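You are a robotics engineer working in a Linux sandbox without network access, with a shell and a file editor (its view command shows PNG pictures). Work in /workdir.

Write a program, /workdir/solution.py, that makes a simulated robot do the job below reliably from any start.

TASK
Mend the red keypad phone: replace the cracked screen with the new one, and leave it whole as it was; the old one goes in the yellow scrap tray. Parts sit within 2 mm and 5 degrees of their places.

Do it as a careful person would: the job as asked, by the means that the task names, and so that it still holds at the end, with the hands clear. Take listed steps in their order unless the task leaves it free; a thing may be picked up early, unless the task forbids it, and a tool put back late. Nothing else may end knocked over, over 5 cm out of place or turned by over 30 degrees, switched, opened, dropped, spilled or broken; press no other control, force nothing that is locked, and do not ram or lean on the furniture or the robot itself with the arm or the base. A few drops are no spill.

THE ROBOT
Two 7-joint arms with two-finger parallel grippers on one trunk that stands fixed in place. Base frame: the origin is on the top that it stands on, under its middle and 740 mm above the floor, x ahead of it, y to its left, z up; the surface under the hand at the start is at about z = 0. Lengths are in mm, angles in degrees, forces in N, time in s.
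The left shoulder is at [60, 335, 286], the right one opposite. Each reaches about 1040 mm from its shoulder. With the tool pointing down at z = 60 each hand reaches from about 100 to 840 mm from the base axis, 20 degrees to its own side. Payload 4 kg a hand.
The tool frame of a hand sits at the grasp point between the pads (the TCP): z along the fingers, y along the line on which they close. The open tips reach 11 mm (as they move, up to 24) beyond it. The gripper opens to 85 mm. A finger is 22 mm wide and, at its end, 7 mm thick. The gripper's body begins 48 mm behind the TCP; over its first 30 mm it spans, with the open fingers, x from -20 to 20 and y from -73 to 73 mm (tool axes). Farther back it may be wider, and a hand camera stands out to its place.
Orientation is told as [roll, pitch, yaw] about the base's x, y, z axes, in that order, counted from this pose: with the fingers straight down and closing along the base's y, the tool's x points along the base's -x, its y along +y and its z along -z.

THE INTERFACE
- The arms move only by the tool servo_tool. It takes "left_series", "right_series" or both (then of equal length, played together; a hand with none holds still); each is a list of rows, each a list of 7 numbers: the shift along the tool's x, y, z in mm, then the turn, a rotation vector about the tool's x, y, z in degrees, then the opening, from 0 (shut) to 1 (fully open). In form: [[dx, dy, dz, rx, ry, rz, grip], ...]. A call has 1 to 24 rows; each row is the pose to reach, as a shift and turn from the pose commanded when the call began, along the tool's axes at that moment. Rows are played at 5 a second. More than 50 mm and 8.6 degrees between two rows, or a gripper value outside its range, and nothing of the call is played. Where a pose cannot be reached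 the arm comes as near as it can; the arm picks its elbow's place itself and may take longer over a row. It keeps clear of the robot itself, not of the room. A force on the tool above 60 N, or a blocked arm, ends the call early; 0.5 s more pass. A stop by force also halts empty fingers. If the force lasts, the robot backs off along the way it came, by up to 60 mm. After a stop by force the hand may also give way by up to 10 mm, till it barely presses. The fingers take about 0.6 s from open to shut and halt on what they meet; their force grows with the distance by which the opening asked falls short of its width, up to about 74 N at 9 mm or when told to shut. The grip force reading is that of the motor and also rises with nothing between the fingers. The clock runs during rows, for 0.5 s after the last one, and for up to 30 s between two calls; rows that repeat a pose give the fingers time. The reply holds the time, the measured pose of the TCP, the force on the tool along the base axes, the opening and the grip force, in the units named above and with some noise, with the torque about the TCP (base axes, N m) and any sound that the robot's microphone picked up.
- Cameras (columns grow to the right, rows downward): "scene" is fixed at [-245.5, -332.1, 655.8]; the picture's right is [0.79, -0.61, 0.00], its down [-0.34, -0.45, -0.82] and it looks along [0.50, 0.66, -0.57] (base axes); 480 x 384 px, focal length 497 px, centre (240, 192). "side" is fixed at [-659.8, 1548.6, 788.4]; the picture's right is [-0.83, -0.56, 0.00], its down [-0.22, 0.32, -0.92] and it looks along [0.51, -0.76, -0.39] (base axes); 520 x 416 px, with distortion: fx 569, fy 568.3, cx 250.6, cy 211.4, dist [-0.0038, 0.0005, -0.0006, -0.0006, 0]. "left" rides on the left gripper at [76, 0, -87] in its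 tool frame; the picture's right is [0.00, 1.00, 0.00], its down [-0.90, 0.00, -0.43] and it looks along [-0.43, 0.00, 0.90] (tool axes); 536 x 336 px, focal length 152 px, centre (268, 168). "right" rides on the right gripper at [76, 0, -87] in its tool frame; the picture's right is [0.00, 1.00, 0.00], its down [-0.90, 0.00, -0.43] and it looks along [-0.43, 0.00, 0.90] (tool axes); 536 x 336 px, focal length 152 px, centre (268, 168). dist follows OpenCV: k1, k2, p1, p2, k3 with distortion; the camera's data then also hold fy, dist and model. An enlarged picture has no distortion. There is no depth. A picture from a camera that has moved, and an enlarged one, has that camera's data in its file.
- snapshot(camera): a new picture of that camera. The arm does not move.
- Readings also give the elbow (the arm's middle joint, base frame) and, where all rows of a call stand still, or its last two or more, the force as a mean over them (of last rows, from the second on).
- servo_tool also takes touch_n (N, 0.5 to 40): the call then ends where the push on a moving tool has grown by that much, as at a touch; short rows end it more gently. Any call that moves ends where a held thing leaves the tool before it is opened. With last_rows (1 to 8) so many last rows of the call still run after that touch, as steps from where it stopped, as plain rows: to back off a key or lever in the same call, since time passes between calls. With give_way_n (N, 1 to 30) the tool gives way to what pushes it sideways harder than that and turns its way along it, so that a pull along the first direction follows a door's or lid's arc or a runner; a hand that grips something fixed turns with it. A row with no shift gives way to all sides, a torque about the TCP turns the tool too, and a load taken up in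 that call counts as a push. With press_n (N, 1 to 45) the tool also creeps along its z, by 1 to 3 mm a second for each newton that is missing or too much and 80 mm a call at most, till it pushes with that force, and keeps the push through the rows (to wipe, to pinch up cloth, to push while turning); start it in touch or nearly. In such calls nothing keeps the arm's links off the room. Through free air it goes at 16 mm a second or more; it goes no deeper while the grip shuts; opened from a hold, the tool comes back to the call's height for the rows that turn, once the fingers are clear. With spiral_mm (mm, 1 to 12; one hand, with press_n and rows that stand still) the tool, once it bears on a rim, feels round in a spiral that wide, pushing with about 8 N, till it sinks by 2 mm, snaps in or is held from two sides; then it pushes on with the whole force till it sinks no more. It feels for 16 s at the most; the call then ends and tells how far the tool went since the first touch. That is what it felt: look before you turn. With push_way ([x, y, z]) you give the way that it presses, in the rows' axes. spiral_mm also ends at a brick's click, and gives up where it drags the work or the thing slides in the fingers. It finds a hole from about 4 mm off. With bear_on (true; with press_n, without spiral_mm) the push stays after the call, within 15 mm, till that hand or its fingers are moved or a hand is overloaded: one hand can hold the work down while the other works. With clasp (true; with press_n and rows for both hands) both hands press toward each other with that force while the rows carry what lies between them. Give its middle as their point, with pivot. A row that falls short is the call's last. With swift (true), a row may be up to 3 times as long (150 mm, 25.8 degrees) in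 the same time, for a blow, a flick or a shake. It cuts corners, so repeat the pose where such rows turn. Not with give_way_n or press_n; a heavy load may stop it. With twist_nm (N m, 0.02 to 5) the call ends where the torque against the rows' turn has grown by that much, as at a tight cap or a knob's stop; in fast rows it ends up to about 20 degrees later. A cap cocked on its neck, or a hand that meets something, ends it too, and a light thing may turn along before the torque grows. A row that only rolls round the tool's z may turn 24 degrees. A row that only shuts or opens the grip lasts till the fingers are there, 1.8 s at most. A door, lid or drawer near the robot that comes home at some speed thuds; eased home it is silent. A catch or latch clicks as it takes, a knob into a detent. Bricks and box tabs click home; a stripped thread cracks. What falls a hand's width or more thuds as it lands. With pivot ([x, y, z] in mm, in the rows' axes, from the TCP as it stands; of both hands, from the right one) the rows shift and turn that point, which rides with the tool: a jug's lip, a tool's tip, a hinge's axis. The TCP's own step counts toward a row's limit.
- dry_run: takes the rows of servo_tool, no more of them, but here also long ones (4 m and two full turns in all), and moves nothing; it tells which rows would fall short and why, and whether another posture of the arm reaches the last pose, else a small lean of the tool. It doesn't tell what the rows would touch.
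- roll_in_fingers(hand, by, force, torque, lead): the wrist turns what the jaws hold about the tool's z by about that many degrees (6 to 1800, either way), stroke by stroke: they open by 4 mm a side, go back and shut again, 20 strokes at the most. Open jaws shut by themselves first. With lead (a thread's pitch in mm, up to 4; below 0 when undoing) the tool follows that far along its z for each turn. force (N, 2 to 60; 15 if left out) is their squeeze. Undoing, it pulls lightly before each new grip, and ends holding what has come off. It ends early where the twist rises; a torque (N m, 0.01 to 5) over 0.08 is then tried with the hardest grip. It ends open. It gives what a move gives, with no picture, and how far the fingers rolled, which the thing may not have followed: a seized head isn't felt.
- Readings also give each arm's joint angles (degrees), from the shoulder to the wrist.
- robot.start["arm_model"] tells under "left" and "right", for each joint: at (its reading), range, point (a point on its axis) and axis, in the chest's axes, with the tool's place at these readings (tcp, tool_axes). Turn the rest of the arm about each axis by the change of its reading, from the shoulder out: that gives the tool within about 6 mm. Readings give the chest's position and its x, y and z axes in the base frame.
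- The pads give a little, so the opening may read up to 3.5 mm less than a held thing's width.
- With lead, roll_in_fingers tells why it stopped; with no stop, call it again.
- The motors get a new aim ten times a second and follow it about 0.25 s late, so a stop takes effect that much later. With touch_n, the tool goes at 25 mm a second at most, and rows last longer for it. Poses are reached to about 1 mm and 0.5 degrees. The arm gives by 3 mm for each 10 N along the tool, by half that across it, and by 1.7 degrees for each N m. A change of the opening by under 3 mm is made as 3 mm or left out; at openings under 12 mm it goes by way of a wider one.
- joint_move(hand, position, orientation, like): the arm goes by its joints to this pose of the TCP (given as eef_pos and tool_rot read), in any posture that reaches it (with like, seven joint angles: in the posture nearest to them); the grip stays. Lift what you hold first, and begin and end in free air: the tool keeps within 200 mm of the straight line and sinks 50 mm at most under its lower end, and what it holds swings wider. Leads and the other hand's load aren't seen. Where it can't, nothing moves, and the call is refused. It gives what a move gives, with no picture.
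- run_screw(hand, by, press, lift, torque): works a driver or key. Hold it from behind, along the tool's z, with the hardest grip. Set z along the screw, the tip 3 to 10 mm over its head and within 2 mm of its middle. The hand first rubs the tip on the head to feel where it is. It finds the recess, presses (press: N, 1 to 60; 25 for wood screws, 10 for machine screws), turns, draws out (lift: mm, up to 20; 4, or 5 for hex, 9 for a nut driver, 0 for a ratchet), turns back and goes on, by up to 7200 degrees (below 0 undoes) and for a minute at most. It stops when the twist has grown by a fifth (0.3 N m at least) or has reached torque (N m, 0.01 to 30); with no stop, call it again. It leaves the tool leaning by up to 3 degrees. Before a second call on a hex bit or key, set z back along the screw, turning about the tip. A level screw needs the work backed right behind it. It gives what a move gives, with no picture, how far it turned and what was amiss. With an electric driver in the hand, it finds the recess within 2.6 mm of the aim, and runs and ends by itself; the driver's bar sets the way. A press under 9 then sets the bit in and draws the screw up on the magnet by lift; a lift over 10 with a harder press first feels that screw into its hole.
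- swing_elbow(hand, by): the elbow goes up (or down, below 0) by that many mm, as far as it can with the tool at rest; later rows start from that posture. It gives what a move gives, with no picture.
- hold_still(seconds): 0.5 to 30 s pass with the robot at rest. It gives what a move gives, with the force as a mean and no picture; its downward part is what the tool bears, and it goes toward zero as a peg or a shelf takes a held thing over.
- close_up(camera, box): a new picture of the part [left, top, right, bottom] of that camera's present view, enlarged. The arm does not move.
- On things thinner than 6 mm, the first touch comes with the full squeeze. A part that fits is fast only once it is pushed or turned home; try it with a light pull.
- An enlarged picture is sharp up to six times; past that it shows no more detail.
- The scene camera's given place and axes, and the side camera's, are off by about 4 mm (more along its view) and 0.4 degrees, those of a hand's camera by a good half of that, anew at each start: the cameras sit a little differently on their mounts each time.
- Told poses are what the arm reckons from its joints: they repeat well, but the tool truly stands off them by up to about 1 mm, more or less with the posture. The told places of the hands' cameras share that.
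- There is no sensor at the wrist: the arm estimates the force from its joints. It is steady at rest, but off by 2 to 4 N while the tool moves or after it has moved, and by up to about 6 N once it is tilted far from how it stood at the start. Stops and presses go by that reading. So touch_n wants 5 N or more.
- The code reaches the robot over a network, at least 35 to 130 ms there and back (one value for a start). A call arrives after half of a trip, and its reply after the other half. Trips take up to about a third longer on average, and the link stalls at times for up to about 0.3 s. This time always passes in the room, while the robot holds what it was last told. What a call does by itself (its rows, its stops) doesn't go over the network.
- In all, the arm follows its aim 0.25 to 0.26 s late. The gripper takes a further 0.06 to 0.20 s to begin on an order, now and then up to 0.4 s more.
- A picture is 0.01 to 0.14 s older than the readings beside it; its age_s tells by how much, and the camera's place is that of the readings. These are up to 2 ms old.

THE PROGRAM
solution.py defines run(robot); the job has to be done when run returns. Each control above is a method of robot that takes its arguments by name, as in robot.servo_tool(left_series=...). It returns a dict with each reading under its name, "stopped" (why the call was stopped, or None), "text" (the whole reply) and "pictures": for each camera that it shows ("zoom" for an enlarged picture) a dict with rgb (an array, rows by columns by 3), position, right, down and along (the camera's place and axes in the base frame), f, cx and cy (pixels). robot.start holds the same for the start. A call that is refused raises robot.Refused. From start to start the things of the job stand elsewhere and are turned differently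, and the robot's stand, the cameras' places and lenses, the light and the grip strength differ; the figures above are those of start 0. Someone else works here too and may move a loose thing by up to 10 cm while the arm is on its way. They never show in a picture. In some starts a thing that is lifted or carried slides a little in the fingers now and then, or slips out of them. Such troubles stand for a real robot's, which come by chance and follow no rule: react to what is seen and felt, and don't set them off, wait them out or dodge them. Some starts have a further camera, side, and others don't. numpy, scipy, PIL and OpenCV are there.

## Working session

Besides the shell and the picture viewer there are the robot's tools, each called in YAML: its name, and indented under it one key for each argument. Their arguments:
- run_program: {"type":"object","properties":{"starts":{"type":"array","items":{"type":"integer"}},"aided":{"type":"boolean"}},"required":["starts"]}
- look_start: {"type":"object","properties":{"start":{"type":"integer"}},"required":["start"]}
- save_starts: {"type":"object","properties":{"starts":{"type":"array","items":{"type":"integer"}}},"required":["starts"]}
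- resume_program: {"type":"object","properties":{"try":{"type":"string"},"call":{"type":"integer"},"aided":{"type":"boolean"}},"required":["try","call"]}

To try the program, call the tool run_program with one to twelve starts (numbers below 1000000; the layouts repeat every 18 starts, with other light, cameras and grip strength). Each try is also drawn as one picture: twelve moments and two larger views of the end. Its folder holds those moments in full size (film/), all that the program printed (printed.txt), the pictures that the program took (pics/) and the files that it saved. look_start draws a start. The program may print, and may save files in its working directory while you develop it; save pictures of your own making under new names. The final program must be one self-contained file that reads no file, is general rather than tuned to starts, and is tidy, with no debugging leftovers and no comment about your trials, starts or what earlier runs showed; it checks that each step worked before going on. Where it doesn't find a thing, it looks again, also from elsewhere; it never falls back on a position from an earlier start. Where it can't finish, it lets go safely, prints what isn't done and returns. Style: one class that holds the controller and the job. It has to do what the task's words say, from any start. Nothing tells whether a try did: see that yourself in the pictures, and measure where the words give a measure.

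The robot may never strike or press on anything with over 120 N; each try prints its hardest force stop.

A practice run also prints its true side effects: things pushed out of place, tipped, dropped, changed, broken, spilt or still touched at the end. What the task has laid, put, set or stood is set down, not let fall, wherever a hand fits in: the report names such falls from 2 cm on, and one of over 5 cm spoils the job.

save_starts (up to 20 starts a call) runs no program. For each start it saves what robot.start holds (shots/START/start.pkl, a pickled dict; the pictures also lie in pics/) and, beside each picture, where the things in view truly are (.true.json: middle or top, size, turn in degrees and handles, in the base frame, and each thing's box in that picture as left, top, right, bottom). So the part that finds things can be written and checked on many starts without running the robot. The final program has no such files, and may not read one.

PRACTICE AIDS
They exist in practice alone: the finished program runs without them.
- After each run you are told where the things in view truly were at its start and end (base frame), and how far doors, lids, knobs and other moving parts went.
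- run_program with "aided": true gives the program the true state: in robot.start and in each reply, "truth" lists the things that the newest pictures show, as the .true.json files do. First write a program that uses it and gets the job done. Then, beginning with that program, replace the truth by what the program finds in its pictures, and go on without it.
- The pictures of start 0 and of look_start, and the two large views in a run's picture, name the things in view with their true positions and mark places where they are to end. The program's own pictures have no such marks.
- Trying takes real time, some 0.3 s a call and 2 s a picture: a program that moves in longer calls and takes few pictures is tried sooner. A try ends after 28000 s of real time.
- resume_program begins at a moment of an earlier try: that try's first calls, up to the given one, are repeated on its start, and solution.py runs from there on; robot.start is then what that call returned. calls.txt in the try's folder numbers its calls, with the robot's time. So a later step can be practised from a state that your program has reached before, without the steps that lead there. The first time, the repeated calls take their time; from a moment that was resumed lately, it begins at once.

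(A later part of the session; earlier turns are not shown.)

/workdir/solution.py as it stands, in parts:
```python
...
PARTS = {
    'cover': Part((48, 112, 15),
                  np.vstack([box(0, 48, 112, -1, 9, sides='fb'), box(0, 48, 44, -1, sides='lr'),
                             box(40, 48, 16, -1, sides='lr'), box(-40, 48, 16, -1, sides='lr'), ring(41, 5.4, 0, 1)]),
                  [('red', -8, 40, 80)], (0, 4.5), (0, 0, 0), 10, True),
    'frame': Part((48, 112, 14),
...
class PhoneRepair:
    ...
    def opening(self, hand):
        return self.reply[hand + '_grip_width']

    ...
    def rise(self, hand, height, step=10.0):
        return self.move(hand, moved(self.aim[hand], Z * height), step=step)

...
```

```bash
cd /workdir && sed -n 425,600p solution.py; sed -n 705,1227p solution.py
```

```text
    return np.array([(x * width, y * length, z) for x in np.linspace(-0.5, 0.5, 5) for y in np.linspace(-0.5, 0.5, 7)])


# ---------------------------------------------------------------- the job

STACK = ('cover', 'frame', 'board', 'plate', 'cracked screen')
FIXTURES = {'rest': (290, 150), 'jig': (86, 172), 'faceplate': (62, 124), 'tray': (100, 120),
            'pedestal': (26, 34), 'mat': (80, 90)}
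REST_TOP, PHONE_TOP, JIG_TOP, FACEPLATE_TOP = 11, 32, 6, 25
TRAY_TOP, TRAY_FLOOR, PEDESTAL_TOP, MAT_TOP = 25, 4, 11, 3
RIB_PITCH = 15
# Where the parts are laid out, from the middle of the rest; the thin ones with their middles between two ribs.
SLOTS = {'cover': (-103, 15), 'frame': (-37, 11), 'board': (97, 22.5),
         'plate': (31, 52.5), 'cracked screen': (31, 0), 'new screen': (31, -47)}
# Points, from the phone, by which the hands pass the jig and the robot's own column.
LANES = {'left': [(12, 14, 0), (12, 40, 0), (6, 110, 0)], 'right': [(80, -110, 0), (80, 110, 0)]}
# Where round its seat a part is tried, in turn, till it goes in.
NUDGES = ((0, 0), (0, 0), (0, 0.45), (0, -0.45), (0.4, 0), (-0.4, 0), (0, 0.9), (0, -0.9))
# Ways to take a part: where along its length, and the hand's greatest lean. The first is the plain grip.
GRIPS = [(share, lean) for lean in (57, 38, 24) for share in (0, 0.18, -0.18, 0.34, -0.34)]
# How much deeper than usual the fingers reach at each attempt to pick a part up.
DEEPER = (0, 0.25, 0.5, 0, -0.2, 0.8, 0.3, 1.2, 0.6, 0.2, 1.5, 0.8)
# How far a part is pushed where the fingers can't get beside it.
SHOVE = 26
TRIES = 8


class PhoneRepair:
    """Controller for both hands, and the repair itself. A step that can't be done raises RuntimeError."""

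    def __init__(self, robot):
        self.robot, self.reply = robot, robot.start
        self.aim = {hand: self.tool(hand) for hand in SIDE}
        self.asked = {hand: 85.0 for hand in SIDE}
        self.mount = {hand: inv(self.tool(hand)) @ camera_pose(robot.start['pictures'][hand]) for hand in SIDE}
        self.camera_shift = {hand: np.zeros(3) for hand in SIDE}
        self.phone = None       # pose of the cover's top on the whole phone
        self.places = {}        # last known poses of the parts and fixtures
        self.trail = []         # where the part last picked up has been
        self.holding = None     # (hand, name) of the part in the fingers
        self.in_hand = None     # its pose in the tool frame
        self.slots = dict(SLOTS)
        self.pinch = 1.5        # depth of a grip that takes the plate and leaves the screen under it
        self.sounds = []        # what was heard during the present step
        self.blocks = 0         # how often an arm was blocked

    # -------- moving

    def tool(self, hand):
        R = Rotation.from_euler('xyz', self.reply[hand + '_tool_rot'], degrees=True).as_matrix()
        return pose(self.reply[hand + '_eef_pos'], R @ np.diag([-1.0, 1.0, -1.0]))

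    def opening(self, hand):
        return self.reply[hand + '_grip_width']

    @property
    def clicked(self):
        """Whether the last sound of a clip was that of one going home."""
        return [sound for sound in self.sounds if sound in ('snap', 'pop')][-1:] == ['snap']

    def series(self, hand, poses):
        steps = [inv(self.aim[hand]) @ T for T in poses]
        return {hand + '_series': [[float(v) for v in (*S[:3, 3], *rotvec(S), self.asked[hand] / 85)] for S in steps]}

    def play(self, hand, poses, loaded=False, **options):
        """Run through the tool poses; False if that was cut short.

        In free air the aim is drawn toward the measured pose, so that repeated moves close in on their goal.
        """
        for first in range(0, len(poses), 24):
            batch = poses[first:first + 24]
            self.reply = self.robot.servo_tool(**self.series(hand, batch), **options)
            for heard in re.findall(r'^heard:(.*)', self.reply['text'], re.MULTILINE):
                self.sounds += re.findall(r'\w+', heard)
            if self.reply['stopped'] or 'out of reach' in self.reply['text']:
                self.aim[hand] = self.tool(hand)
                if 'blocked' in (self.reply['stopped'] or ''):
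                    self.blocks += 1
                    if self.blocks == 4:
                        raise RuntimeError(f'the {hand} arm is blocked')
                return False
            self.aim[hand] = batch[-1]
        if not loaded:
            self.aim[hand] = blend(self.aim[hand], self.tool(hand), 0.4)
        return True

    def move(self, hand, *goals, step=30.0, **options):
        poses = [self.aim[hand]]
        for goal in goals:
            start = poses[-1]
            shift, spin = gap(goal, start)
            count = int(np.ceil(max(np.linalg.norm(shift) / step, np.linalg.norm(spin) / 8, 1)))
            poses += [blend(start, goal, (i + 1) / count) for i in range(count)]
        return self.play(hand, poses[1:], **options)

    def can_reach(self, hand, poses):
        return 'every row is in reach' in self.robot.dry_run(**self.series(hand, poses))['text']

    def rise(self, hand, height, step=10.0):
        return self.move(hand, moved(self.aim[hand], Z * height), step=step)

    def settle(self, hand, goal, sideways, height=0.5):
        """Come down onto the goal in short hops until the hand stands on it within these tolerances."""
        for _ in range(8):
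            if not self.move(hand, moved(goal, Z * 3), moved(goal, Z * 3), goal, step=8):
                return False
            shift, spin = gap(self.tool(hand), goal)
            if (np.abs([*shift, spin[2]]) < (sideways, sideways, height, sideways)).all():
                break
        return np.abs(shift).max() < 1.5

    def touch(self, hand, depth, force=6):
        """Go down gently; True if something was met on the way."""
        if not self.move(hand, moved(self.aim[hand], -Z * depth), step=1.5, loaded=True, touch_n=force):
            return True
        lag = self.tool(hand)[2, 3] - self.aim[hand][2, 3]
        if lag > 1.0:
            self.move(hand, moved(self.aim[hand], Z * (lag - 0.5)), loaded=True)
        return lag > 1.0

    def grip(self, hand, opening):
        self.asked[hand] = opening
        return self.play(hand, [self.aim[hand]], loaded=True)

    def route(self, hand, start, goal, step):
        """Poses from start to goal along the hand's lane."""
        a, b = start[:3, 3], goal[:3, 3]
        lane = [p for p in apply(self.phone, LANES[hand]) if min(a[1], b[1]) + 10 < p[1] < max(a[1], b[1]) - 10]
        points = np.array([a, *sorted(lane, key=lambda p: abs(p[1] - a[1])), b])[:, :2]
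        way = np.r_[0, np.cumsum(np.linalg.norm(np.diff(points, axis=0), axis=1) + 1e-6)]
        count = int(np.ceil(max(way[-1] / step, np.linalg.norm(gap(goal, start)[1]) / 5)))
        poses = [blend(start, goal, i / count) for i in range(count + 1)]
        for i, T in enumerate(poses):
            T[:2, 3] = [np.interp(way[-1] * i / count, way, column) for column in points.T]
        return poses

    def travel(self, hand, goal, opening):
        """Take the empty hand to a tool pose, over everything on the bench."""
        if self.asked[hand] > opening + 20:
            self.grip(hand, opening)
        self.asked[hand] = opening
        for _ in range(2):
            poses = []
            if np.linalg.norm(gap(goal, self.aim[hand])[0][:2]) > 15:
                poses = [moved(T, Z * max(0, 76 - T[2, 3])) for T in self.route(hand, self.aim[hand], goal, 29)]
            if self.move(hand, *poses, goal, step=35) or 'the other arm' not in self.reply['text']:
                return
            self.move(hand, moved(self.aim[hand], (40, 0, 10)))

    def withdraw(self, hand):
        """Take a hand back to its lookout, out of the other's way."""
        place, swivel, lean = WAY_IN[hand][-1]
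        for _ in range(3):
            self.travel(hand, pose(place, leaning(hand, swivel, lean)), 60)
            if np.linalg.norm(self.tool(hand)[:3, 3] - place) < 30:
                return
        raise RuntimeError(f'the {hand} hand could not draw back')

    # -------- looking

    def view(self, hand, picture):
        tool = self.tool(hand)
        view = dict(picture, tool=tool, opening=self.opening(hand))
        view['position'] = picture['position'] + tool[:3, :3] @ self.camera_shift[hand]
        view['root'] = np.sqrt(picture['rgb'].astype(np.float32) / 255)
        return view

    def look(self, hand, points=None):
        """A new view from the hand's camera, enlarged to just show the points."""
        if points is not None:
            camera, picture = self.tool(hand) @ self.mount[hand], self.robot.start['pictures'][hand]
            uv = project(dict(picture, position=camera[:3, 3], right=camera[:3, 0], down=camera[:3, 1],
                              along=camera[:3, 2]), points)
            whole = np.array(picture['rgb'].shape[1::-1])
            low, high = np.clip([uv.min(0), uv.max(0)], 0, whole)
            share = max(((high - low) / whole).max(), 1 / 6)
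        return self.phone @ pose(PARTS[name].seat)

    def slot(self, name):
        return self.places['rest'] @ pose((*self.slots[name], PARTS[name].size[2]))

    def lies_at(self, name, T, tolerance):
        return name in self.places and np.linalg.norm(gap(self.places[name], T)[0]) < tolerance

    def holds(self):
        """Whether the part is still between the pads; it is noted where it was last."""
        hand, name = self.holding
        self.places[name] = self.tool(hand) @ self.in_hand
        return abs(self.opening(hand) - PARTS[name].size[0]) < 3.5

    def gauge(self):
        """Measure how the part sits in the fingers; False if it isn't seen there."""
        hand, name = self.holding
        T = self.measure(hand, name, self.places[name]) if self.holds() else None
        if T is None or abs(T[2, 3] - self.places[name][2, 3]) > 6:
            return False
        self.places[name], self.in_hand = T, inv(self.tool(hand)) @ T
        return True

    def let_go(self):
        hand, name = self.holding
        self.grip(hand, PARTS[name].size[0] + 9)
        self.holding = None
        self.rise(hand, 18)

    def in_place(self, name):
        """Whether the part lies level in its seat or its slot, where the plain grip takes it."""
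        return tilt(self.places[name]) < 1 and (self.lies_at(name, self.seat(name), 2.5)
                                                or self.lies_at(name, self.slot(name), 6))

    def grip_pose(self, hand, name, grip, depth):
        (width, length, _), (share, lean) = PARTS[name].size, grip
        return reach_for(hand, self.places[name], (0, PARTS[name].grip[0] + share * length, -depth), width, lean)

    def on_rib(self, name, share):
        """How squarely a pad corner would stand on a rib, where it can't get below a thin part: 0 to 1."""
        width, length, thickness = PARTS[name].size
        corners = [(side * width / 2, share * length, 0) for side in (-1, 1)]
        corners = apply(inv(self.places['rest']) @ self.places[name], corners)
        if thickness > 2 or (np.abs(corners[:, :2]) > np.divide(FIXTURES['rest'], 2)).any():
            return 0.0
        return 1 - np.abs(wrap(corners[:, 1], RIB_PITCH)).min() / (RIB_PITCH / 2)

    def choose_grip(self, hand, name, failed):
        """The grip that leaves the fingers most room, is plainest and has failed least; None if none is in reach."""
        hemmed_in = self.lies_at(name, self.seat(name), 2.5) or self.screen_under(name) is not None
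        if hemmed_in or (self.in_place(name) and len(failed) < 2):
            return GRIPS[0]
        depth, thickness = PARTS[name].grip[1], PARTS[name].size[2]
        room = np.array([self.clearance(self.grip_pose(hand, name, grip, min(depth, thickness)), name)
                         for grip in GRIPS])
        costs = np.clip(min(room.max(), 0) - room, 0, 5)
        costs += [2 * abs(share) + (57 - lean) / 30 + self.on_rib(name, share) for share, lean in GRIPS]
        costs += [0.3 * failed.count(grip) ** 2 for grip in GRIPS]
        for index in np.argsort(costs, kind='stable'):
            goal = self.grip_pose(hand, name, GRIPS[index], depth)
            if self.can_reach(hand, [moved(goal, Z * 12), goal]):
                return GRIPS[index]
        return None

    def screen_under(self, name):
        """The pose of the screen that the part lies on, or None."""
        for screen in ('cracked screen', 'new screen'):
            if name == 'plate' and screen in self.places:
                if (np.abs(apply(inv(self.places[screen]), self.places[name][:3, 3])) < (16, 26, 9)).all():
                    return self.places[screen]
        return None

    def reach_to_screen(self, hand, name, deeper):
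        """Bring the open fingers down beside the plate, but not below the top of the screen under it."""
        T, screen, (width, _, thickness) = self.places[name], self.screen_under(name), PARTS[name].size
        if self.lies_at(name, moved(screen, Z * thickness), 1.5) and abs(wrap(heading(T) - heading(screen), 180)) < 3:
            level = self.places[name] = moved(T, Z * self.tap(hand, T))
        else:
            between_guides = apply(T, Y * np.clip(apply(inv(T), screen[:3, 3])[1], -16, 16))
            level = flat(*between_guides[:2], screen[2, 3] + thickness + 0.35, heading(T))
        goal = reach_for(hand, level, (0, 0, -self.pinch - deeper / 2), width)
        self.asked[hand] = width + 9
        return self.move(hand, moved(goal, Z * 8)) and self.settle(hand, goal, 0.7, 0.12)

    def reach_down(self, hand, name, grip, deeper):
        """Bring the open fingers down beside the part; False if they didn't get there."""
        part = PARTS[name]
        if self.screen_under(name) is not None:
            return self.reach_to_screen(hand, name, deeper)
        depth = part.grip[1] + 2 * abs(deeper) + (0 if self.in_place(name) else 1.5 + part.size[2] / 6)
        goal, over = self.grip_pose(hand, name, grip, depth), depth + 2.5
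        if not self.in_place(name):
            over = max(over + 1, 1 - self.clearance(goal, name))
        self.asked[hand] = part.size[0] + 9
        if grip != GRIPS[0]:
            self.move(hand, moved(goal, Z * max(over + 5, self.aim[hand][2, 3] - goal[2, 3])))
        if not self.settle(hand, moved(goal, Z * over), 0.45 if self.in_place(name) else 0.9):
            return False
        self.touch(hand, over)
        return self.tool(hand)[2, 3] < goal[2, 3] + depth + 1

    def shove(self, hand, name):
        """Push a part toward even ground, with the shut fingertips behind its edge."""
        T, (width, length, _) = self.places[name], PARTS[name].size
        level, pushes = flat(*T[:3, 3], heading(T)), []
        for way in (X, -X, Y, -Y):
            edge, shift = apply(T, -way * (width / 2, length / 2, 0)), level[:3, :3] @ way
            path = np.linspace(edge - 16 * shift, edge + SHOVE * shift, 12)
            height = max(edge[2] - 4, self.ground(path, name).max() + 0.6)
< truncated lines 286-390 >
...ights - 5.0 * np.maximum(np.abs(index - i) - 1, 0))
        return tools

    def carry(self, goal):
        """Bring the held part to just above the goal; False if it slipped out."""
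        hand, name = self.holding
        for _ in range(2):
            tools = self.low_route(goal)
            self.trail += [apply(tool, self.in_hand[:3, 3]) for tool in tools[7::7]]
            arrived = self.move(hand, *tools, step=14)
            if not self.holds():
                self.trail = [p for p in self.trail if np.linalg.norm(p - self.trail[0]) + 40
                              < np.linalg.norm(self.places[name][:3, 3] - self.trail[0])]
                self.let_go()
                self.find(hand, name, [self.places[name][:3, 3]] + self.trail[::-1])
                return False
            if arrived or np.linalg.norm(gap(self.tool(hand), tools[-1])[0]) < 8:
                return True
        raise RuntimeError(f'the way for the {name} is blocked')

    def put_down(self, floor):
        """Lower the held part till it bears on what is under it, and let go."""
        hand, name = self.holding
        for force in (6, 10):
            room = self.outline(self.tool(hand))[:, 2].min() - floor
            if not self.holds() or (self.touch(hand, room + 7, force)
                                    and self.outline(self.tool(hand))[:, 2].min() < floor + 2.5):
                break
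        self.holds()
        T, thickness = self.places[name], PARTS[name].size[2]
        self.places[name] = flat(*T[:2, 3], floor + thickness, heading(T))
        self.let_go()

    def lay_out(self, hand, name):
        """Bring a part to its slot on the rest; if it dips between the ribs, a little beside that."""
        nudge = 0
        for _ in range(TRIES):
            if self.holding is None:
                self.pick(hand, name)
            slot = self.slot(name) @ pose(Y * nudge)
            if self.carry(slot):
                self.put_down(self.places['rest'][2, 3])
                T = self.locate(hand, name)
                if tilt(T) >= 5:
                    nudge = -3 if nudge > 0 else 3
                elif np.linalg.norm(gap(T, slot)[0][:2]) < 5 and abs(heading(T) - heading(slot)) < 8:
                    return
        raise RuntimeError(f'the {name} could not be laid on the rest')

    # -------- building up

    def off_seat(self, name):
        """How far the part's farthest corner is to the side of its seat, and how far its middle is above it."""
        error = inv(self.seat(name)) @ self.places[name]
        points = lattice(*PARTS[name].size[:2])
        return np.abs(apply(error, points) - points)[:, :2].max(), error[2, 3]

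    def insert(self, name):
        """Lower the held part between its guides; False if it didn't go in."""
        part, seat = PARTS[name], self.seat(name)
        drift = np.zeros(3)
        for nudge in NUDGES:
            if not self.gauge():
                return False
            goal = moved(seat @ pose((*nudge, 0)), -drift) @ inv(self.in_hand)
            self.settle('left', moved(goal, Z * (part.rim + 2)), 0.25)
            self.touch('left', part.rim + 5)
            if not self.gauge():
                return False
            aside, above = self.off_seat(name)
            low = above < max(1.3, 1.3 * part.snaps + 0.4 * part.rim) and tilt(self.places[name]) < 3
            if self.clicked or (low and aside < 1.2):
                return True
            drift += 0.5 * np.clip(gap(self.tool('left'), goal)[0], -0.5, 0.5) * (1, 1, 0)
            self.rise('left', part.rim + 4 - min(above, part.rim), 3)
        return False

    def press(self, limit):
        """Push straight down with the left hand till the part clicks or the force is reached."""
        start, unloaded = self.tool('left'), self.reply['left_ft_force'][2]
        way = -Z + 0.45 * start[:3, 2] * (1, 1, 0)
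        for _ in range(20):
            load = self.reply['left_ft_force'][2] - unloaded
            if self.clicked or load > limit or start[2, 3] - self.tool('left')[2, 3] > 3.5:
                break
            if not self.move('left', moved(self.aim['left'], way * (1.3 if load < limit - 10 else 0.7)), loaded=True):
                break
        self.move('left', self.tool('left'), step=3, loaded=True)

    def press_home(self, name):
        """Press on the part with the fingertips, at its middle and then toward its ends."""
        for share, limit in ((0, 50), (0.2, 40), (-0.2, 40), (0, 53)):
            if not self.clicked:
                level = reach_for('left', self.places[name], (0, share * PARTS[name].size[1], 0), 20)
                self.asked['left'] = 20
                self.move('left', moved(level, Z * 12), moved(level, Z * 5), step=4)
                self.touch('left', 9)
                self.press(limit)
                self.rise('left', 10)

    def install(self, name):
        """Put a part back into the phone, and check by sight and touch that it is home."""
        part, seat = PARTS[name], self.seat(name)
        for _ in range(TRIES):
            if not self.pick('left', name):
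                self.lay_out('left', name)
                continue
            self.sounds = []
            if not self.carry(seat):
                continue
            if not self.insert(name):
                if self.holds():
                    self.lay_out('left', name)
                else:
                    self.let_go()
                continue
            if part.snaps:
                self.press(32)
            self.let_go()
            self.locate('left', name)
            if self.off_seat(name)[0] < 1.3 and tilt(self.places[name]) < 6:
                if part.snaps:
                    self.press_home(name)
                if (self.clicked or not part.snaps) and -1.5 < self.tap('left', seat) < (1.4 if part.snaps else 0.7):
                    self.places[name] = seat
                    return
        raise RuntimeError(f'the {name} did not go home')

    # -------- the steps

    def come_in(self, hand):
        """Bring a hand to its lookout, and learn on the way how its camera sits."""
        self.grip(hand, 40)
        calibrated = False
        for place, swivel, lean in WAY_IN[hand]:
            if not calibrated:
                tool = self.tool(hand)
                view = self.look(hand, apply(tool, [(11, y, z) for y in (-45, 45) for z in (-22, 32)]))
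                shift, score = camera_error(view, tool, self.opening(hand))
                calibrated = score > 0.55
                self.camera_shift[hand] = shift * calibrated
            self.move(hand, pose(place, leaning(hand, swivel, lean)))

    def survey(self):
        """Find the rest and the phone, and feel the height of the phone's top."""
        self.come_in('left')
        lookout = self.aim['left']
        self.asked['left'] = 85
        for shift in ((0, 0, 0), (0, -80, 0), (70, 0, 70), (0, -160, 0)):
            self.move('left', moved(lookout, shift))
            view, ahead = self.look('left'), (lookout[:3, 3] - Y * 200) * (1, 1, 0)
            for rest in find_areas(view, 'blue', ahead + Z * 2, 400, FIXTURES['rest'])[:1]:
                self.places['rest'] = moved(rest, Z * (REST_TOP - 2))
            for area in find_areas(view, 'red', ahead + Z * (PHONE_TOP - 4), 400, PARTS['cover'].size[:2])[:3]:
                if self.phone is None:
                    near = self.look('left', apply(area, lattice(110, 170)))
                    T, score = search(near, PARTS['cover'], area[:3, 3] + Z * 4, 80)
                    if score > FOUND and tilt(T) < 10:
                        self.phone = flat(*T[:2, 3], PHONE_TOP, heading(T))
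            if 'rest' in self.places and self.phone is not None:
                break
        else:
            raise RuntimeError('the phone or the ribbed rest was not found')
        self.places['cover'] = self.phone
        T = self.locate('left', 'cover')
        self.phone = flat(*T[:2, 3], T[2, 3] + self.tap('left', T), heading(T))
        self.places['rest'] = moved(self.places['rest'], Z * (self.phone[2, 3] - PHONE_TOP))
        self.places['jig'] = moved(self.phone, Z * (JIG_TOP - PHONE_TOP))
        self.places['faceplate'] = moved(self.phone, Z * (FACEPLATE_TOP - PHONE_TOP))
        self.places.update({name: self.seat(name) for name in STACK})

    def part_plate_from_screen(self):
        """If the cracked screen came along under the plate, lift the plate off it with a shallower grip."""
        for _ in range(TRIES):
            if self.places['plate'][2, 3] < self.slot('plate')[2, 3] + 1.8:
                return
            self.places['cracked screen'] = moved(self.places['plate'], -Z * PARTS['plate'].size[2])
            self.slots.update({'plate': self.slots['cracked screen'], 'cracked screen': self.slots['plate']})
            self.pinch -= 0.12
            self.lay_out('left', 'plate')
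        raise RuntimeError('the plate did not come off the cracked screen')

    def take_off(self, name, below):
        """Pull a clipped part off. What is under it may come loose or come along, and is then pressed back."""
        for _ in range(TRIES):
            self.sounds = []
            self.lay_out('left', name)
            if self.hover('left', below) or self.tap('left', self.seat(below)) > -2.5:
                if self.sounds.count('pop') > 1:
                    self.press_home(below)
                return
            self.install(name)
        raise RuntimeError(f'the {name} did not come off alone')

    def take_apart(self):
        for count, name in enumerate(STACK):
            if self.hover('left', name) and self.lies_at(name, self.seat(name), 1.5):
                seen = self.places[name] @ inv(pose(PARTS[name].seat))
                self.phone = blend(self.phone, flat(*seen[:2, 3], self.phone[2, 3], heading(seen)), 1 / (count + 1))
            if PARTS[name].snaps:
                self.take_off(name, STACK[count + 1])
            else:
                self.lay_out('left', name)
            if name == 'plate':
                self.part_plate_from_screen()

    def find_tray(self):
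        """Look from where the right hand is; True if the tray is in view."""
        middle = apply(self.phone, (0, -200, 0)) * (1, 1, 0) + Z * TRAY_TOP / 2
        for tray in find_areas(self.look('right'), 'yellow', middle, 350, FIXTURES['tray'])[:1]:
            self.places['tray'] = moved(tray, Z * TRAY_TOP / 2)
            return True
        return False

    def search_tray(self):
        for shift in ((0, 0, 0), (-70, 0, 0), (0, -80, 30), (-90, -80, 30)):
            place, swivel, lean = WAY_IN['right'][-1]
            self.travel('right', pose(np.add(place, shift), leaning('right', swivel, lean)), 85)
            if self.find_tray():
                return
        raise RuntimeError('the scrap tray was not found')

    def help_right(self, name, trouble):
        """Let the left hand lay a part in its slot that the right one can't get at."""
        if self.holding or self.places[name][1, 3] < self.phone[1, 3] - 40:
            raise trouble
        self.withdraw('right')
        self.lay_out('left', name)
        self.withdraw('left')

    def bring_new_screen(self):
        self.withdraw('left')
        self.come_in('right')
        self.find('right', 'new screen', apply(self.phone, [(80, -160, 0), (80, -80, 0)]))
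        T = self.locate('right', 'new screen')
        self.places['pedestal'] = flat(*T[:2, 3], PEDESTAL_TOP, heading(T))
        self.places['mat'] = flat(*T[:2, 3], MAT_TOP, heading(T)) @ pose(-5 * X)
        try:
            self.lay_out('right', 'new screen')
        except RuntimeError as trouble:
            self.help_right('new screen', trouble)
        self.withdraw('right')

    def tray_goal(self, name):
        """A pose for the held part on the tray's floor that the right hand can reach."""
        height = TRAY_FLOOR + PARTS[name].size[2]
        goals = [flat(*self.places['tray'][:2, 3], height, yaw) for yaw in (35, 55, 15, 75, 0)]
        for goal in goals:
            poses = self.route('right', moved(self.places[name], Z * 25), moved(goal, Z * 25), 40)[-23:] + [goal]
            if self.can_reach('right', [T @ inv(self.in_hand) for T in poses]):
                return goal
        return goals[0]

    def in_tray(self, name):
        """Whether the part is seen lying low with the tray's yellow all round it."""
        T, around = self.locate('right', name), lattice(50, 58, -PARTS[name].size[2])
        view = self.look('right', apply(T, lattice(80, 90)))
        around = apply(T, around[(np.abs(around[:, :2]) > (20, 24)).any(1)])
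        around = around[visible(view, around)]
        return T[2, 3] < 15 and len(around) > 4 and colour_map(sample(view, around[None]), 'yellow').mean() > 0.7

    def scrap(self, name):
        """Set a part down in the tray."""
        self.withdraw('left')
        for _ in range(TRIES):
            self.search_tray()
            try:
                self.pick('right', name)
                if self.carry(self.phone @ flat(40, -185, 0, 20)):
                    self.find_tray()
                    if self.carry(self.tray_goal(name)):
                        self.put_down(TRAY_FLOOR)
                if self.in_tray(name):
                    self.withdraw('right')
                    return
            except RuntimeError as trouble:
                self.help_right(name, trouble)
        raise RuntimeError(f'the {name} is not in the tray')

    def give_up(self):
        """Set down what is held and lift the hands clear."""
        if self.holding:
            hand = self.holding[0]
            if self.holds():
                self.touch(hand, max(5, self.outline(self.tool(hand))[:, 2].min() + 3))
            self.let_go()
        for hand in SIDE:
            self.rise(hand, max(0, 110 - self.aim[hand][2, 3]))

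    def run(self):
        steps = [('find the phone', self.survey), ('take the phone apart', self.take_apart),
                 ('bring the new screen', self.bring_new_screen),
                 ('fit the new screen', partial(self.install, 'new screen')),
                 ('scrap the cracked screen', partial(self.scrap, 'cracked screen'))]
        steps += [(f'fit the {name}', partial(self.install, name)) for name in STACK[-2::-1]]
        steps += [('draw the hand back', partial(self.withdraw, 'left'))]
        for index, (_, step) in enumerate(steps):
            try:
                self.trail = []
                step()
            except (RuntimeError, self.robot.Refused) as trouble:
                print(f'Stopped: {trouble}. Not done: ' + ', '.join(title for title, _ in steps[index:]) + '.')
                with suppress(RuntimeError, self.robot.Refused):
                    self.give_up()
                return
        print('Done: the phone is whole with its new screen, and the cracked one is in the scrap tray.')


def run(robot):
    PhoneRepair(robot).run()
```

```bash
cd /workdir && for d in runs/071_*; do echo "$d $(awk '{print $4}' $d/calls.txt | sort | uniq -c | tr -s ' \n' ' ') $(tail -1 $d/calls.txt)"; done; cat runs/071_start2000/pics/013_zoom.json
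```

```text
runs/071_start2000  69 close_up 2 dry_run 276 servo_tool 3 snapshot  350 444.5 s servo_tool
runs/071_start2001  66 close_up 2 dry_run 262 servo_tool 3 snapshot  333 421.6 s servo_tool
runs/071_start2002  66 close_up 2 dry_run 278 servo_tool 3 snapshot  349 442.4 s servo_tool
runs/071_start2003  65 close_up 3 dry_run 264 servo_tool 3 snapshot  335 435.3 s servo_tool
runs/071_start2004  68 close_up 3 dry_run 249 servo_tool 4 snapshot  324 412.1 s servo_tool
runs/071_start2005  64 close_up 2 dry_run 250 servo_tool 4 snapshot  320 408.6 s servo_tool
runs/071_start2006  65 close_up 2 dry_run 259 servo_tool 4 snapshot  330 409.4 s servo_tool
runs/071_start2007  65 close_up 2 dry_run 262 servo_tool 3 snapshot  332 421.7 s servo_tool
runs/071_start2008  64 close_up 2 dry_run 234 servo_tool 3 snapshot  303 410.0 s servo_tool
runs/071_start2009  61 close_up 2 dry_run 224 servo_tool 3 snapshot  290 372.9 s servo_tool
runs/071_start2010  64 close_up 3 dry_run 259 servo_tool 3 snapshot  329 420.4 s servo_tool
runs/071_start2011  63 close_up 2 dry_run 233 servo_tool 3 snapshot  301 411.6 s servo_tool
{"position": [174.6, 378.6, 184.2], "right": [-1.0, 0.0012, 0.0], "down": [0.001, 0.9107, -0.4131], "along": [-0.0006, -0.4131, -0.9107], "f": 385.1, "cx": 273.1, "cy": 60.6, "age_s": 0.032}
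```

```bash
cd /workdir && sed -n 600,704p solution.py; sed -n 806,920p solution.py
```

```text
            share = max(((high - low) / whole).max(), 1 / 6)
            if share < 0.9:
                corner = np.clip((low + high - share * whole) / 2, 0, (1 - share) * whole)
                box_ = [int(v) for v in (*corner, *(corner + share * whole))]
                return self.view(hand, self.robot.close_up(camera=hand, box=box_)['pictures']['zoom'])
        return self.view(hand, self.robot.snapshot(camera=hand)['pictures'][hand])

    def measure(self, hand, name, guess):
        """The pose of a part near the guess, or None.

        One picture tells height and tilt only roughly. So they are taken from where the part is held,
        or from its seat or what it lies on, if the picture agrees with that.
        """
        part = PARTS[name]
        view = self.look(hand, apply(guess, lattice(part.size[0] + 18, part.size[1] + 18)))
        T, score = fit(view, part, guess)
        if score < (FOUND if self.holding else SURE):
            other, other_score = fit_widely(view, part, guess)
            if other_score > score + 0.05:
                T, score = other, other_score
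        if score < FOUND:
            return None
        lying = flat(0, 0, self.ground([T[:3, 3]], name, -2)[0] + part.size[2])
        seated = np.linalg.norm(gap(T, self.seat(name))[0][:2]) < 4
        for likely in [guess] if self.holding else [self.seat(name)] * int(seated) + [lying]:
            likely = likely @ flat(0, 0, 0, heading(T) - heading(likely))
            skew = np.abs(rotvec(inv(likely) @ T)[:2] / (1.5 + 120 / part.size[1], 4.5)).max()
            if skew < 1.6 and abs(T[2, 3] - likely[2, 3]) < 1.8 + part.size[2] / 6:
                kept, kept_score = fit(view, part, pose((*T[:2, 3], likely[2, 3]), likely[:3, :3]), 1, 1, 0.01)
                if skew < 1 or kept_score > score - 0.09:
                    return kept
        return T

    def ground(self, points, but, margin=4):
        """The height of the highest known thing under each point."""
        tops = np.zeros(len(points))
        for name, T in self.places.items():
            size = FIXTURES[name] if name in FIXTURES else PARTS[name].size[:2]
            if name != but:
                over = (np.abs(apply(inv(T), points)[:, :2]) < np.divide(size, 2) + margin).all(1)
                tops = np.maximum(tops, over * apply(T, lattice(*size))[:, 2].max())
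        return tops

    def clearance(self, tool, name):
        """How far the gripper, opened for this part, stays above the other things."""
        points = apply(tool, gripper_points(PARTS[name].size[0] + 8))
        return (points[:, 2] - self.ground(points, name, 0.5)).min()

    def survey_from(self, hand, spot, half):
        """A view of the bench round a spot, from behind and above it."""
        self.travel(hand, reach_for(hand, flat(*spot[:2], 85), Y * 45 * SIDE[hand], 85), 85)
        return self.look(hand, lattice(2 * half, 2 * half) + spot)

    def find(self, hand, name, spots):
        """Search for a part round these spots, then farther afield."""
        part = PARTS[name]
        for aside in ((0, 0), (45, 25), (-45, -25), (0, 100), (0, -100)):
            for spot in spots:
                spot = np.array([*np.add(spot[:2], aside), 0])
                spot[2] = min(self.ground([spot], name)[0], 15) + part.size[2]
                T, score = search(self.survey_from(hand, spot, 100), part, spot, 115)
                if score > FOUND:
                    if name in ('plate', 'cover') and abs(wrap(heading(T) - heading(self.places[name]))) > 90:
                        T = T @ flat(0, 0, 0, 180)
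                    self.places[name] = pose(T[:3, 3], T[:3, :3] if tilt(T) > 5 else turn(Z * heading(T)))
                    return
        raise RuntimeError(f'the {name} was not found')

    def hover(self, hand, name):
        """Stand with open fingers above the part's last known place; True if it is seen there."""
        part = PARTS[name]
        for _ in range(3):
            guess = self.places[name]
            above = reach_for(hand, guess, (0, SIDE[hand] * max(0, part.size[1] / 2 - 48), 0), part.size[0])
            height = max(16 + part.size[0] * abs(guess[2, 0]) / 2, 5 - self.clearance(above, name))
            self.travel(hand, moved(above, Z * height), part.size[0] + 10)
            T = self.measure(hand, name, guess)
            if T is None:
                return False
            self.places[name] = T
            if np.linalg.norm(gap(T, guess)[0]) < 4:
                break
        return True

    def locate(self, hand, name):
        """Hover above the part, wherever it has got to."""
        for _ in range(3):
            if self.hover(hand, name):
                return self.places[name]
            self.find(hand, name, [self.places[name][:3, 3]] + self.trail[::-1])
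        raise RuntimeError(f'the {name} was not seen clearly')

    def tap(self, hand, T, opening=28):
        """How much higher than T the top of a part is felt to be."""
        level = reach_for(hand, T, (0, 0, 0), opening)
        self.asked[hand] = opening
        self.move(hand, moved(level, Z * 9), moved(level, Z * 4), step=4)
        self.touch(hand, 9)
        height = self.tool(hand)[2, 3] - level[2, 3]
        self.move(hand, moved(level, Z * 7))
        return height

    # -------- handling parts

    def seat(self, name):
    def shove(self, hand, name):
        """Push a part toward even ground, with the shut fingertips behind its edge."""
        T, (width, length, _) = self.places[name], PARTS[name].size
        level, pushes = flat(*T[:3, 3], heading(T)), []
        for way in (X, -X, Y, -Y):
            edge, shift = apply(T, -way * (width / 2, length / 2, 0)), level[:3, :3] @ way
            path = np.linspace(edge - 16 * shift, edge + SHOVE * shift, 12)
            height = max(edge[2] - 4, self.ground(path, name).max() + 0.6)
            goal = moved(level, SHOVE * shift)
            cost = self.ground(apply(goal, lattice(width + 24, length)), name).std()
            cost += np.linalg.norm(gap(goal, self.slot(name))[0]) / 30
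            if height < edge[2] - 0.7:
                start = reach_for(hand, flat(*(edge - 10 * shift)[:2], height, heading(T)), (0, 0, 0), 0)
                pushes.append((cost, start, moved(start, (SHOVE + 5) * shift), goal))
        for _, start, end, goal in sorted(pushes, key=lambda push: push[0]):
            if self.can_reach(hand, [moved(start, Z * 16), start, end]):
                self.asked[hand] = 0
                self.move(hand, moved(start, Z * 16), moved(start, Z * 16), moved(start, Z * 8), step=6)
                if not self.touch(hand, 8):
                    self.move(hand, end, step=3, loaded=True, touch_n=9)
                    self.places[name] = goal
                self.rise(hand, 15)
                return

    def tow(self, hand, name):
        """Pull a part that lies too near the robot's column out by its end, with the hand twisted away from it."""
        T, (width, length, thickness) = self.places[name], PARTS[name].size
        out = Y * SIDE[hand]
        for twist in (6, 12, 18, 24):
            end = T @ pose(out * (length / 2 - 15) - Z * min(thickness + 1, 6), turn((0, twist, -twist * SIDE[hand])))
            goal = within_lean(reach_for(hand, end, (0, 0, 0), width), width, 54)
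            before = moved(goal, T[:3, :3] @ (out * 28 + Z * 4))
            if self.can_reach(hand, [before, goal]):
                break
        else:
            raise RuntimeError(f'the {name} lies out of reach')
        self.travel(hand, moved(before, out * 35 + (10, 0, 25)), width + 14)
        self.move(hand, before, before, goal, step=4, loaded=True, touch_n=10)
        self.grip(hand, width - 11)
        self.move(hand, moved(self.aim[hand], out * 60 + (12, 0, 6)), step=4, loaded=True, touch_n=15)
        self.grip(hand, width + 14)
        self.places[name] = moved(T, out * 60)
        self.rise(hand, 18)

    def rock(self, hand, name):
        """Tilt the gripped part to one side, under a light pull, till its clips let go."""
        start, heard = self.aim[hand], self.sounds.count('pop')
        foot = self.places[name] @ pose(-Z * PARTS[name].size[2])
        for angle in range(10):
            tilted = foot @ pose(3 * Z, turn(Y * angle)) @ inv(foot) @ start
            if not self.move(hand, tilted, step=0.6, loaded=True) or self.sounds.count('pop') > heard:
                break
        self.move(hand, moved(start, Z * 4), step=1, loaded=True)

    def lift(self, hand, name):
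        """Raise the gripped part clear. The frame is rocked loose first, so that the phone stays in the jig."""
        start = self.aim[hand]
        if not (PARTS[name].snaps and self.lies_at(name, self.seat(name), 3)):
            return self.rise(hand, 8, 2)
        if name == 'frame':
            self.rock(hand, name)
        return self.move(hand, moved(start, Z * 15), step=0.6)

    def pick(self, hand, name):
        """Find the part, grip it by its sides and lift it clear; True if it was the plain grip."""
        part, failed = PARTS[name], []
        for deeper in DEEPER:
            self.trail = [self.locate(hand, name)[:3, 3]]
            patience = 5 if self.screen_under(name) is not None else 1 if abs(self.places[name][2, 0]) > 0.12 else 2
            if len(failed) >= patience and not self.in_place(name):
                self.shove(hand, name)
                self.locate(hand, name)
                failed = []
            grip = self.choose_grip(hand, name, failed)
            if grip is None:
                self.tow(hand, name)
                continue
            failed.append(grip)
            plain = grip == GRIPS[0] and self.in_place(name)
            if self.reach_down(hand, name, grip, deeper):
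                T = self.places[name]
                self.holding, self.in_hand = (hand, name), inv(self.tool(hand)) @ T
                self.grip(hand, part.size[0] - 11)
                if self.holds():
                    self.lift(hand, name)
                    if self.holds():
                        return self.gauge() and plain
                self.holding, self.places[name] = None, T
                if self.opening(hand) > part.size[0] - 7:
                    self.grip(hand, self.opening(hand) + 4)
            self.rise(hand, 18)
        raise RuntimeError(f'the {name} could not be picked up')

    def outline(self, tool):
        """Points on the underside of the held part and of the fingertips, for this tool pose."""
        width, length, thickness = PARTS[self.holding[1]].size
        tips = [(0, side * (width / 2 + 9), 0) for side in (-1, 1)]
        return np.vstack([apply(tool @ self.in_hand, lattice(width, length, -thickness)),
                          apply(tool @ pad_corner(width), tips)])

    def low_route(self, goal):
        """Tool poses that take the held part low over the bench to just above the goal."""
        hand, name = self.holding
        width = PARTS[name].size[0]
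        tools = [within_lean(T @ inv(self.in_hand), width) for T in self.route(hand, self.places[name], goal, 12)]
        heights = []
        for tool in tools:
            points = self.outline(tool)
            room = min(points[:, 2].min() - self.ground(points, name).max(), self.clearance(tool, name) + 1)
            heights.append(tool[2, 3] + 7 - room)
        index = np.arange(len(tools))
        for i, tool in enumerate(tools):
            tool[2, 3] = np.max(heights - 5.0 * np.maximum(np.abs(index - i) - 1, 0))
        return tools
```

```bash
cd /workdir && python3 - <<'E'
s=open('solution.py').read()
a="""        self.in_hand = None     # its pose in the tool frame
"""
assert s.count(a)==1
s=s.replace(a,a+"""        self.gripped = False    # whether it was between the pads at the last check
""")
a="""        return abs(self.opening(hand) - PARTS[name].size[0]) < 3.5
"""
assert s.count(a)==1
s=s.replace(a,"""        before, self.gripped = self.gripped, abs(self.opening(hand) - PARTS[name].size[0]) < 3.5
        if before and not self.gripped:
            print(f'The {name} slipped out of the fingers, {self.places[name][2, 3]:.0f} mm above the bench.')
        return self.gripped
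""")
a="""        self.holding = None
        self.rise(hand, 18)
"""
assert s.count(a)==1
s=s.replace(a,"""        self.holding, self.gripped = None, False
        self.rise(hand, 18)
""")
s=s.replace("""print(f'The {name} slipped out of the fingers, {self.places[name][2, 3]:.0f} mm above the bench.')""","""print(f'The {name} slipped out of the fingers.')""")
open('solution.py','w').write(s)
E
cp solution.py w/final_v3.py; diff w/final_v2.py solution.py; python3 -m py_compile solution.py && echo ok
```

```text
465a466
>         self.gripped = False    # whether it was between the pads at the last check
717c718,721
<         return abs(self.opening(hand) - PARTS[name].size[0]) < 3.5
---
>         before, self.gripped = self.gripped, abs(self.opening(hand) - PARTS[name].size[0]) < 3.5
>         if before and not self.gripped:
>             print(f'The {name} slipped out of the fingers.')
>         return self.gripped
731c735
<         self.holding = None
---
>         self.holding, self.gripped = None, False
ok
```

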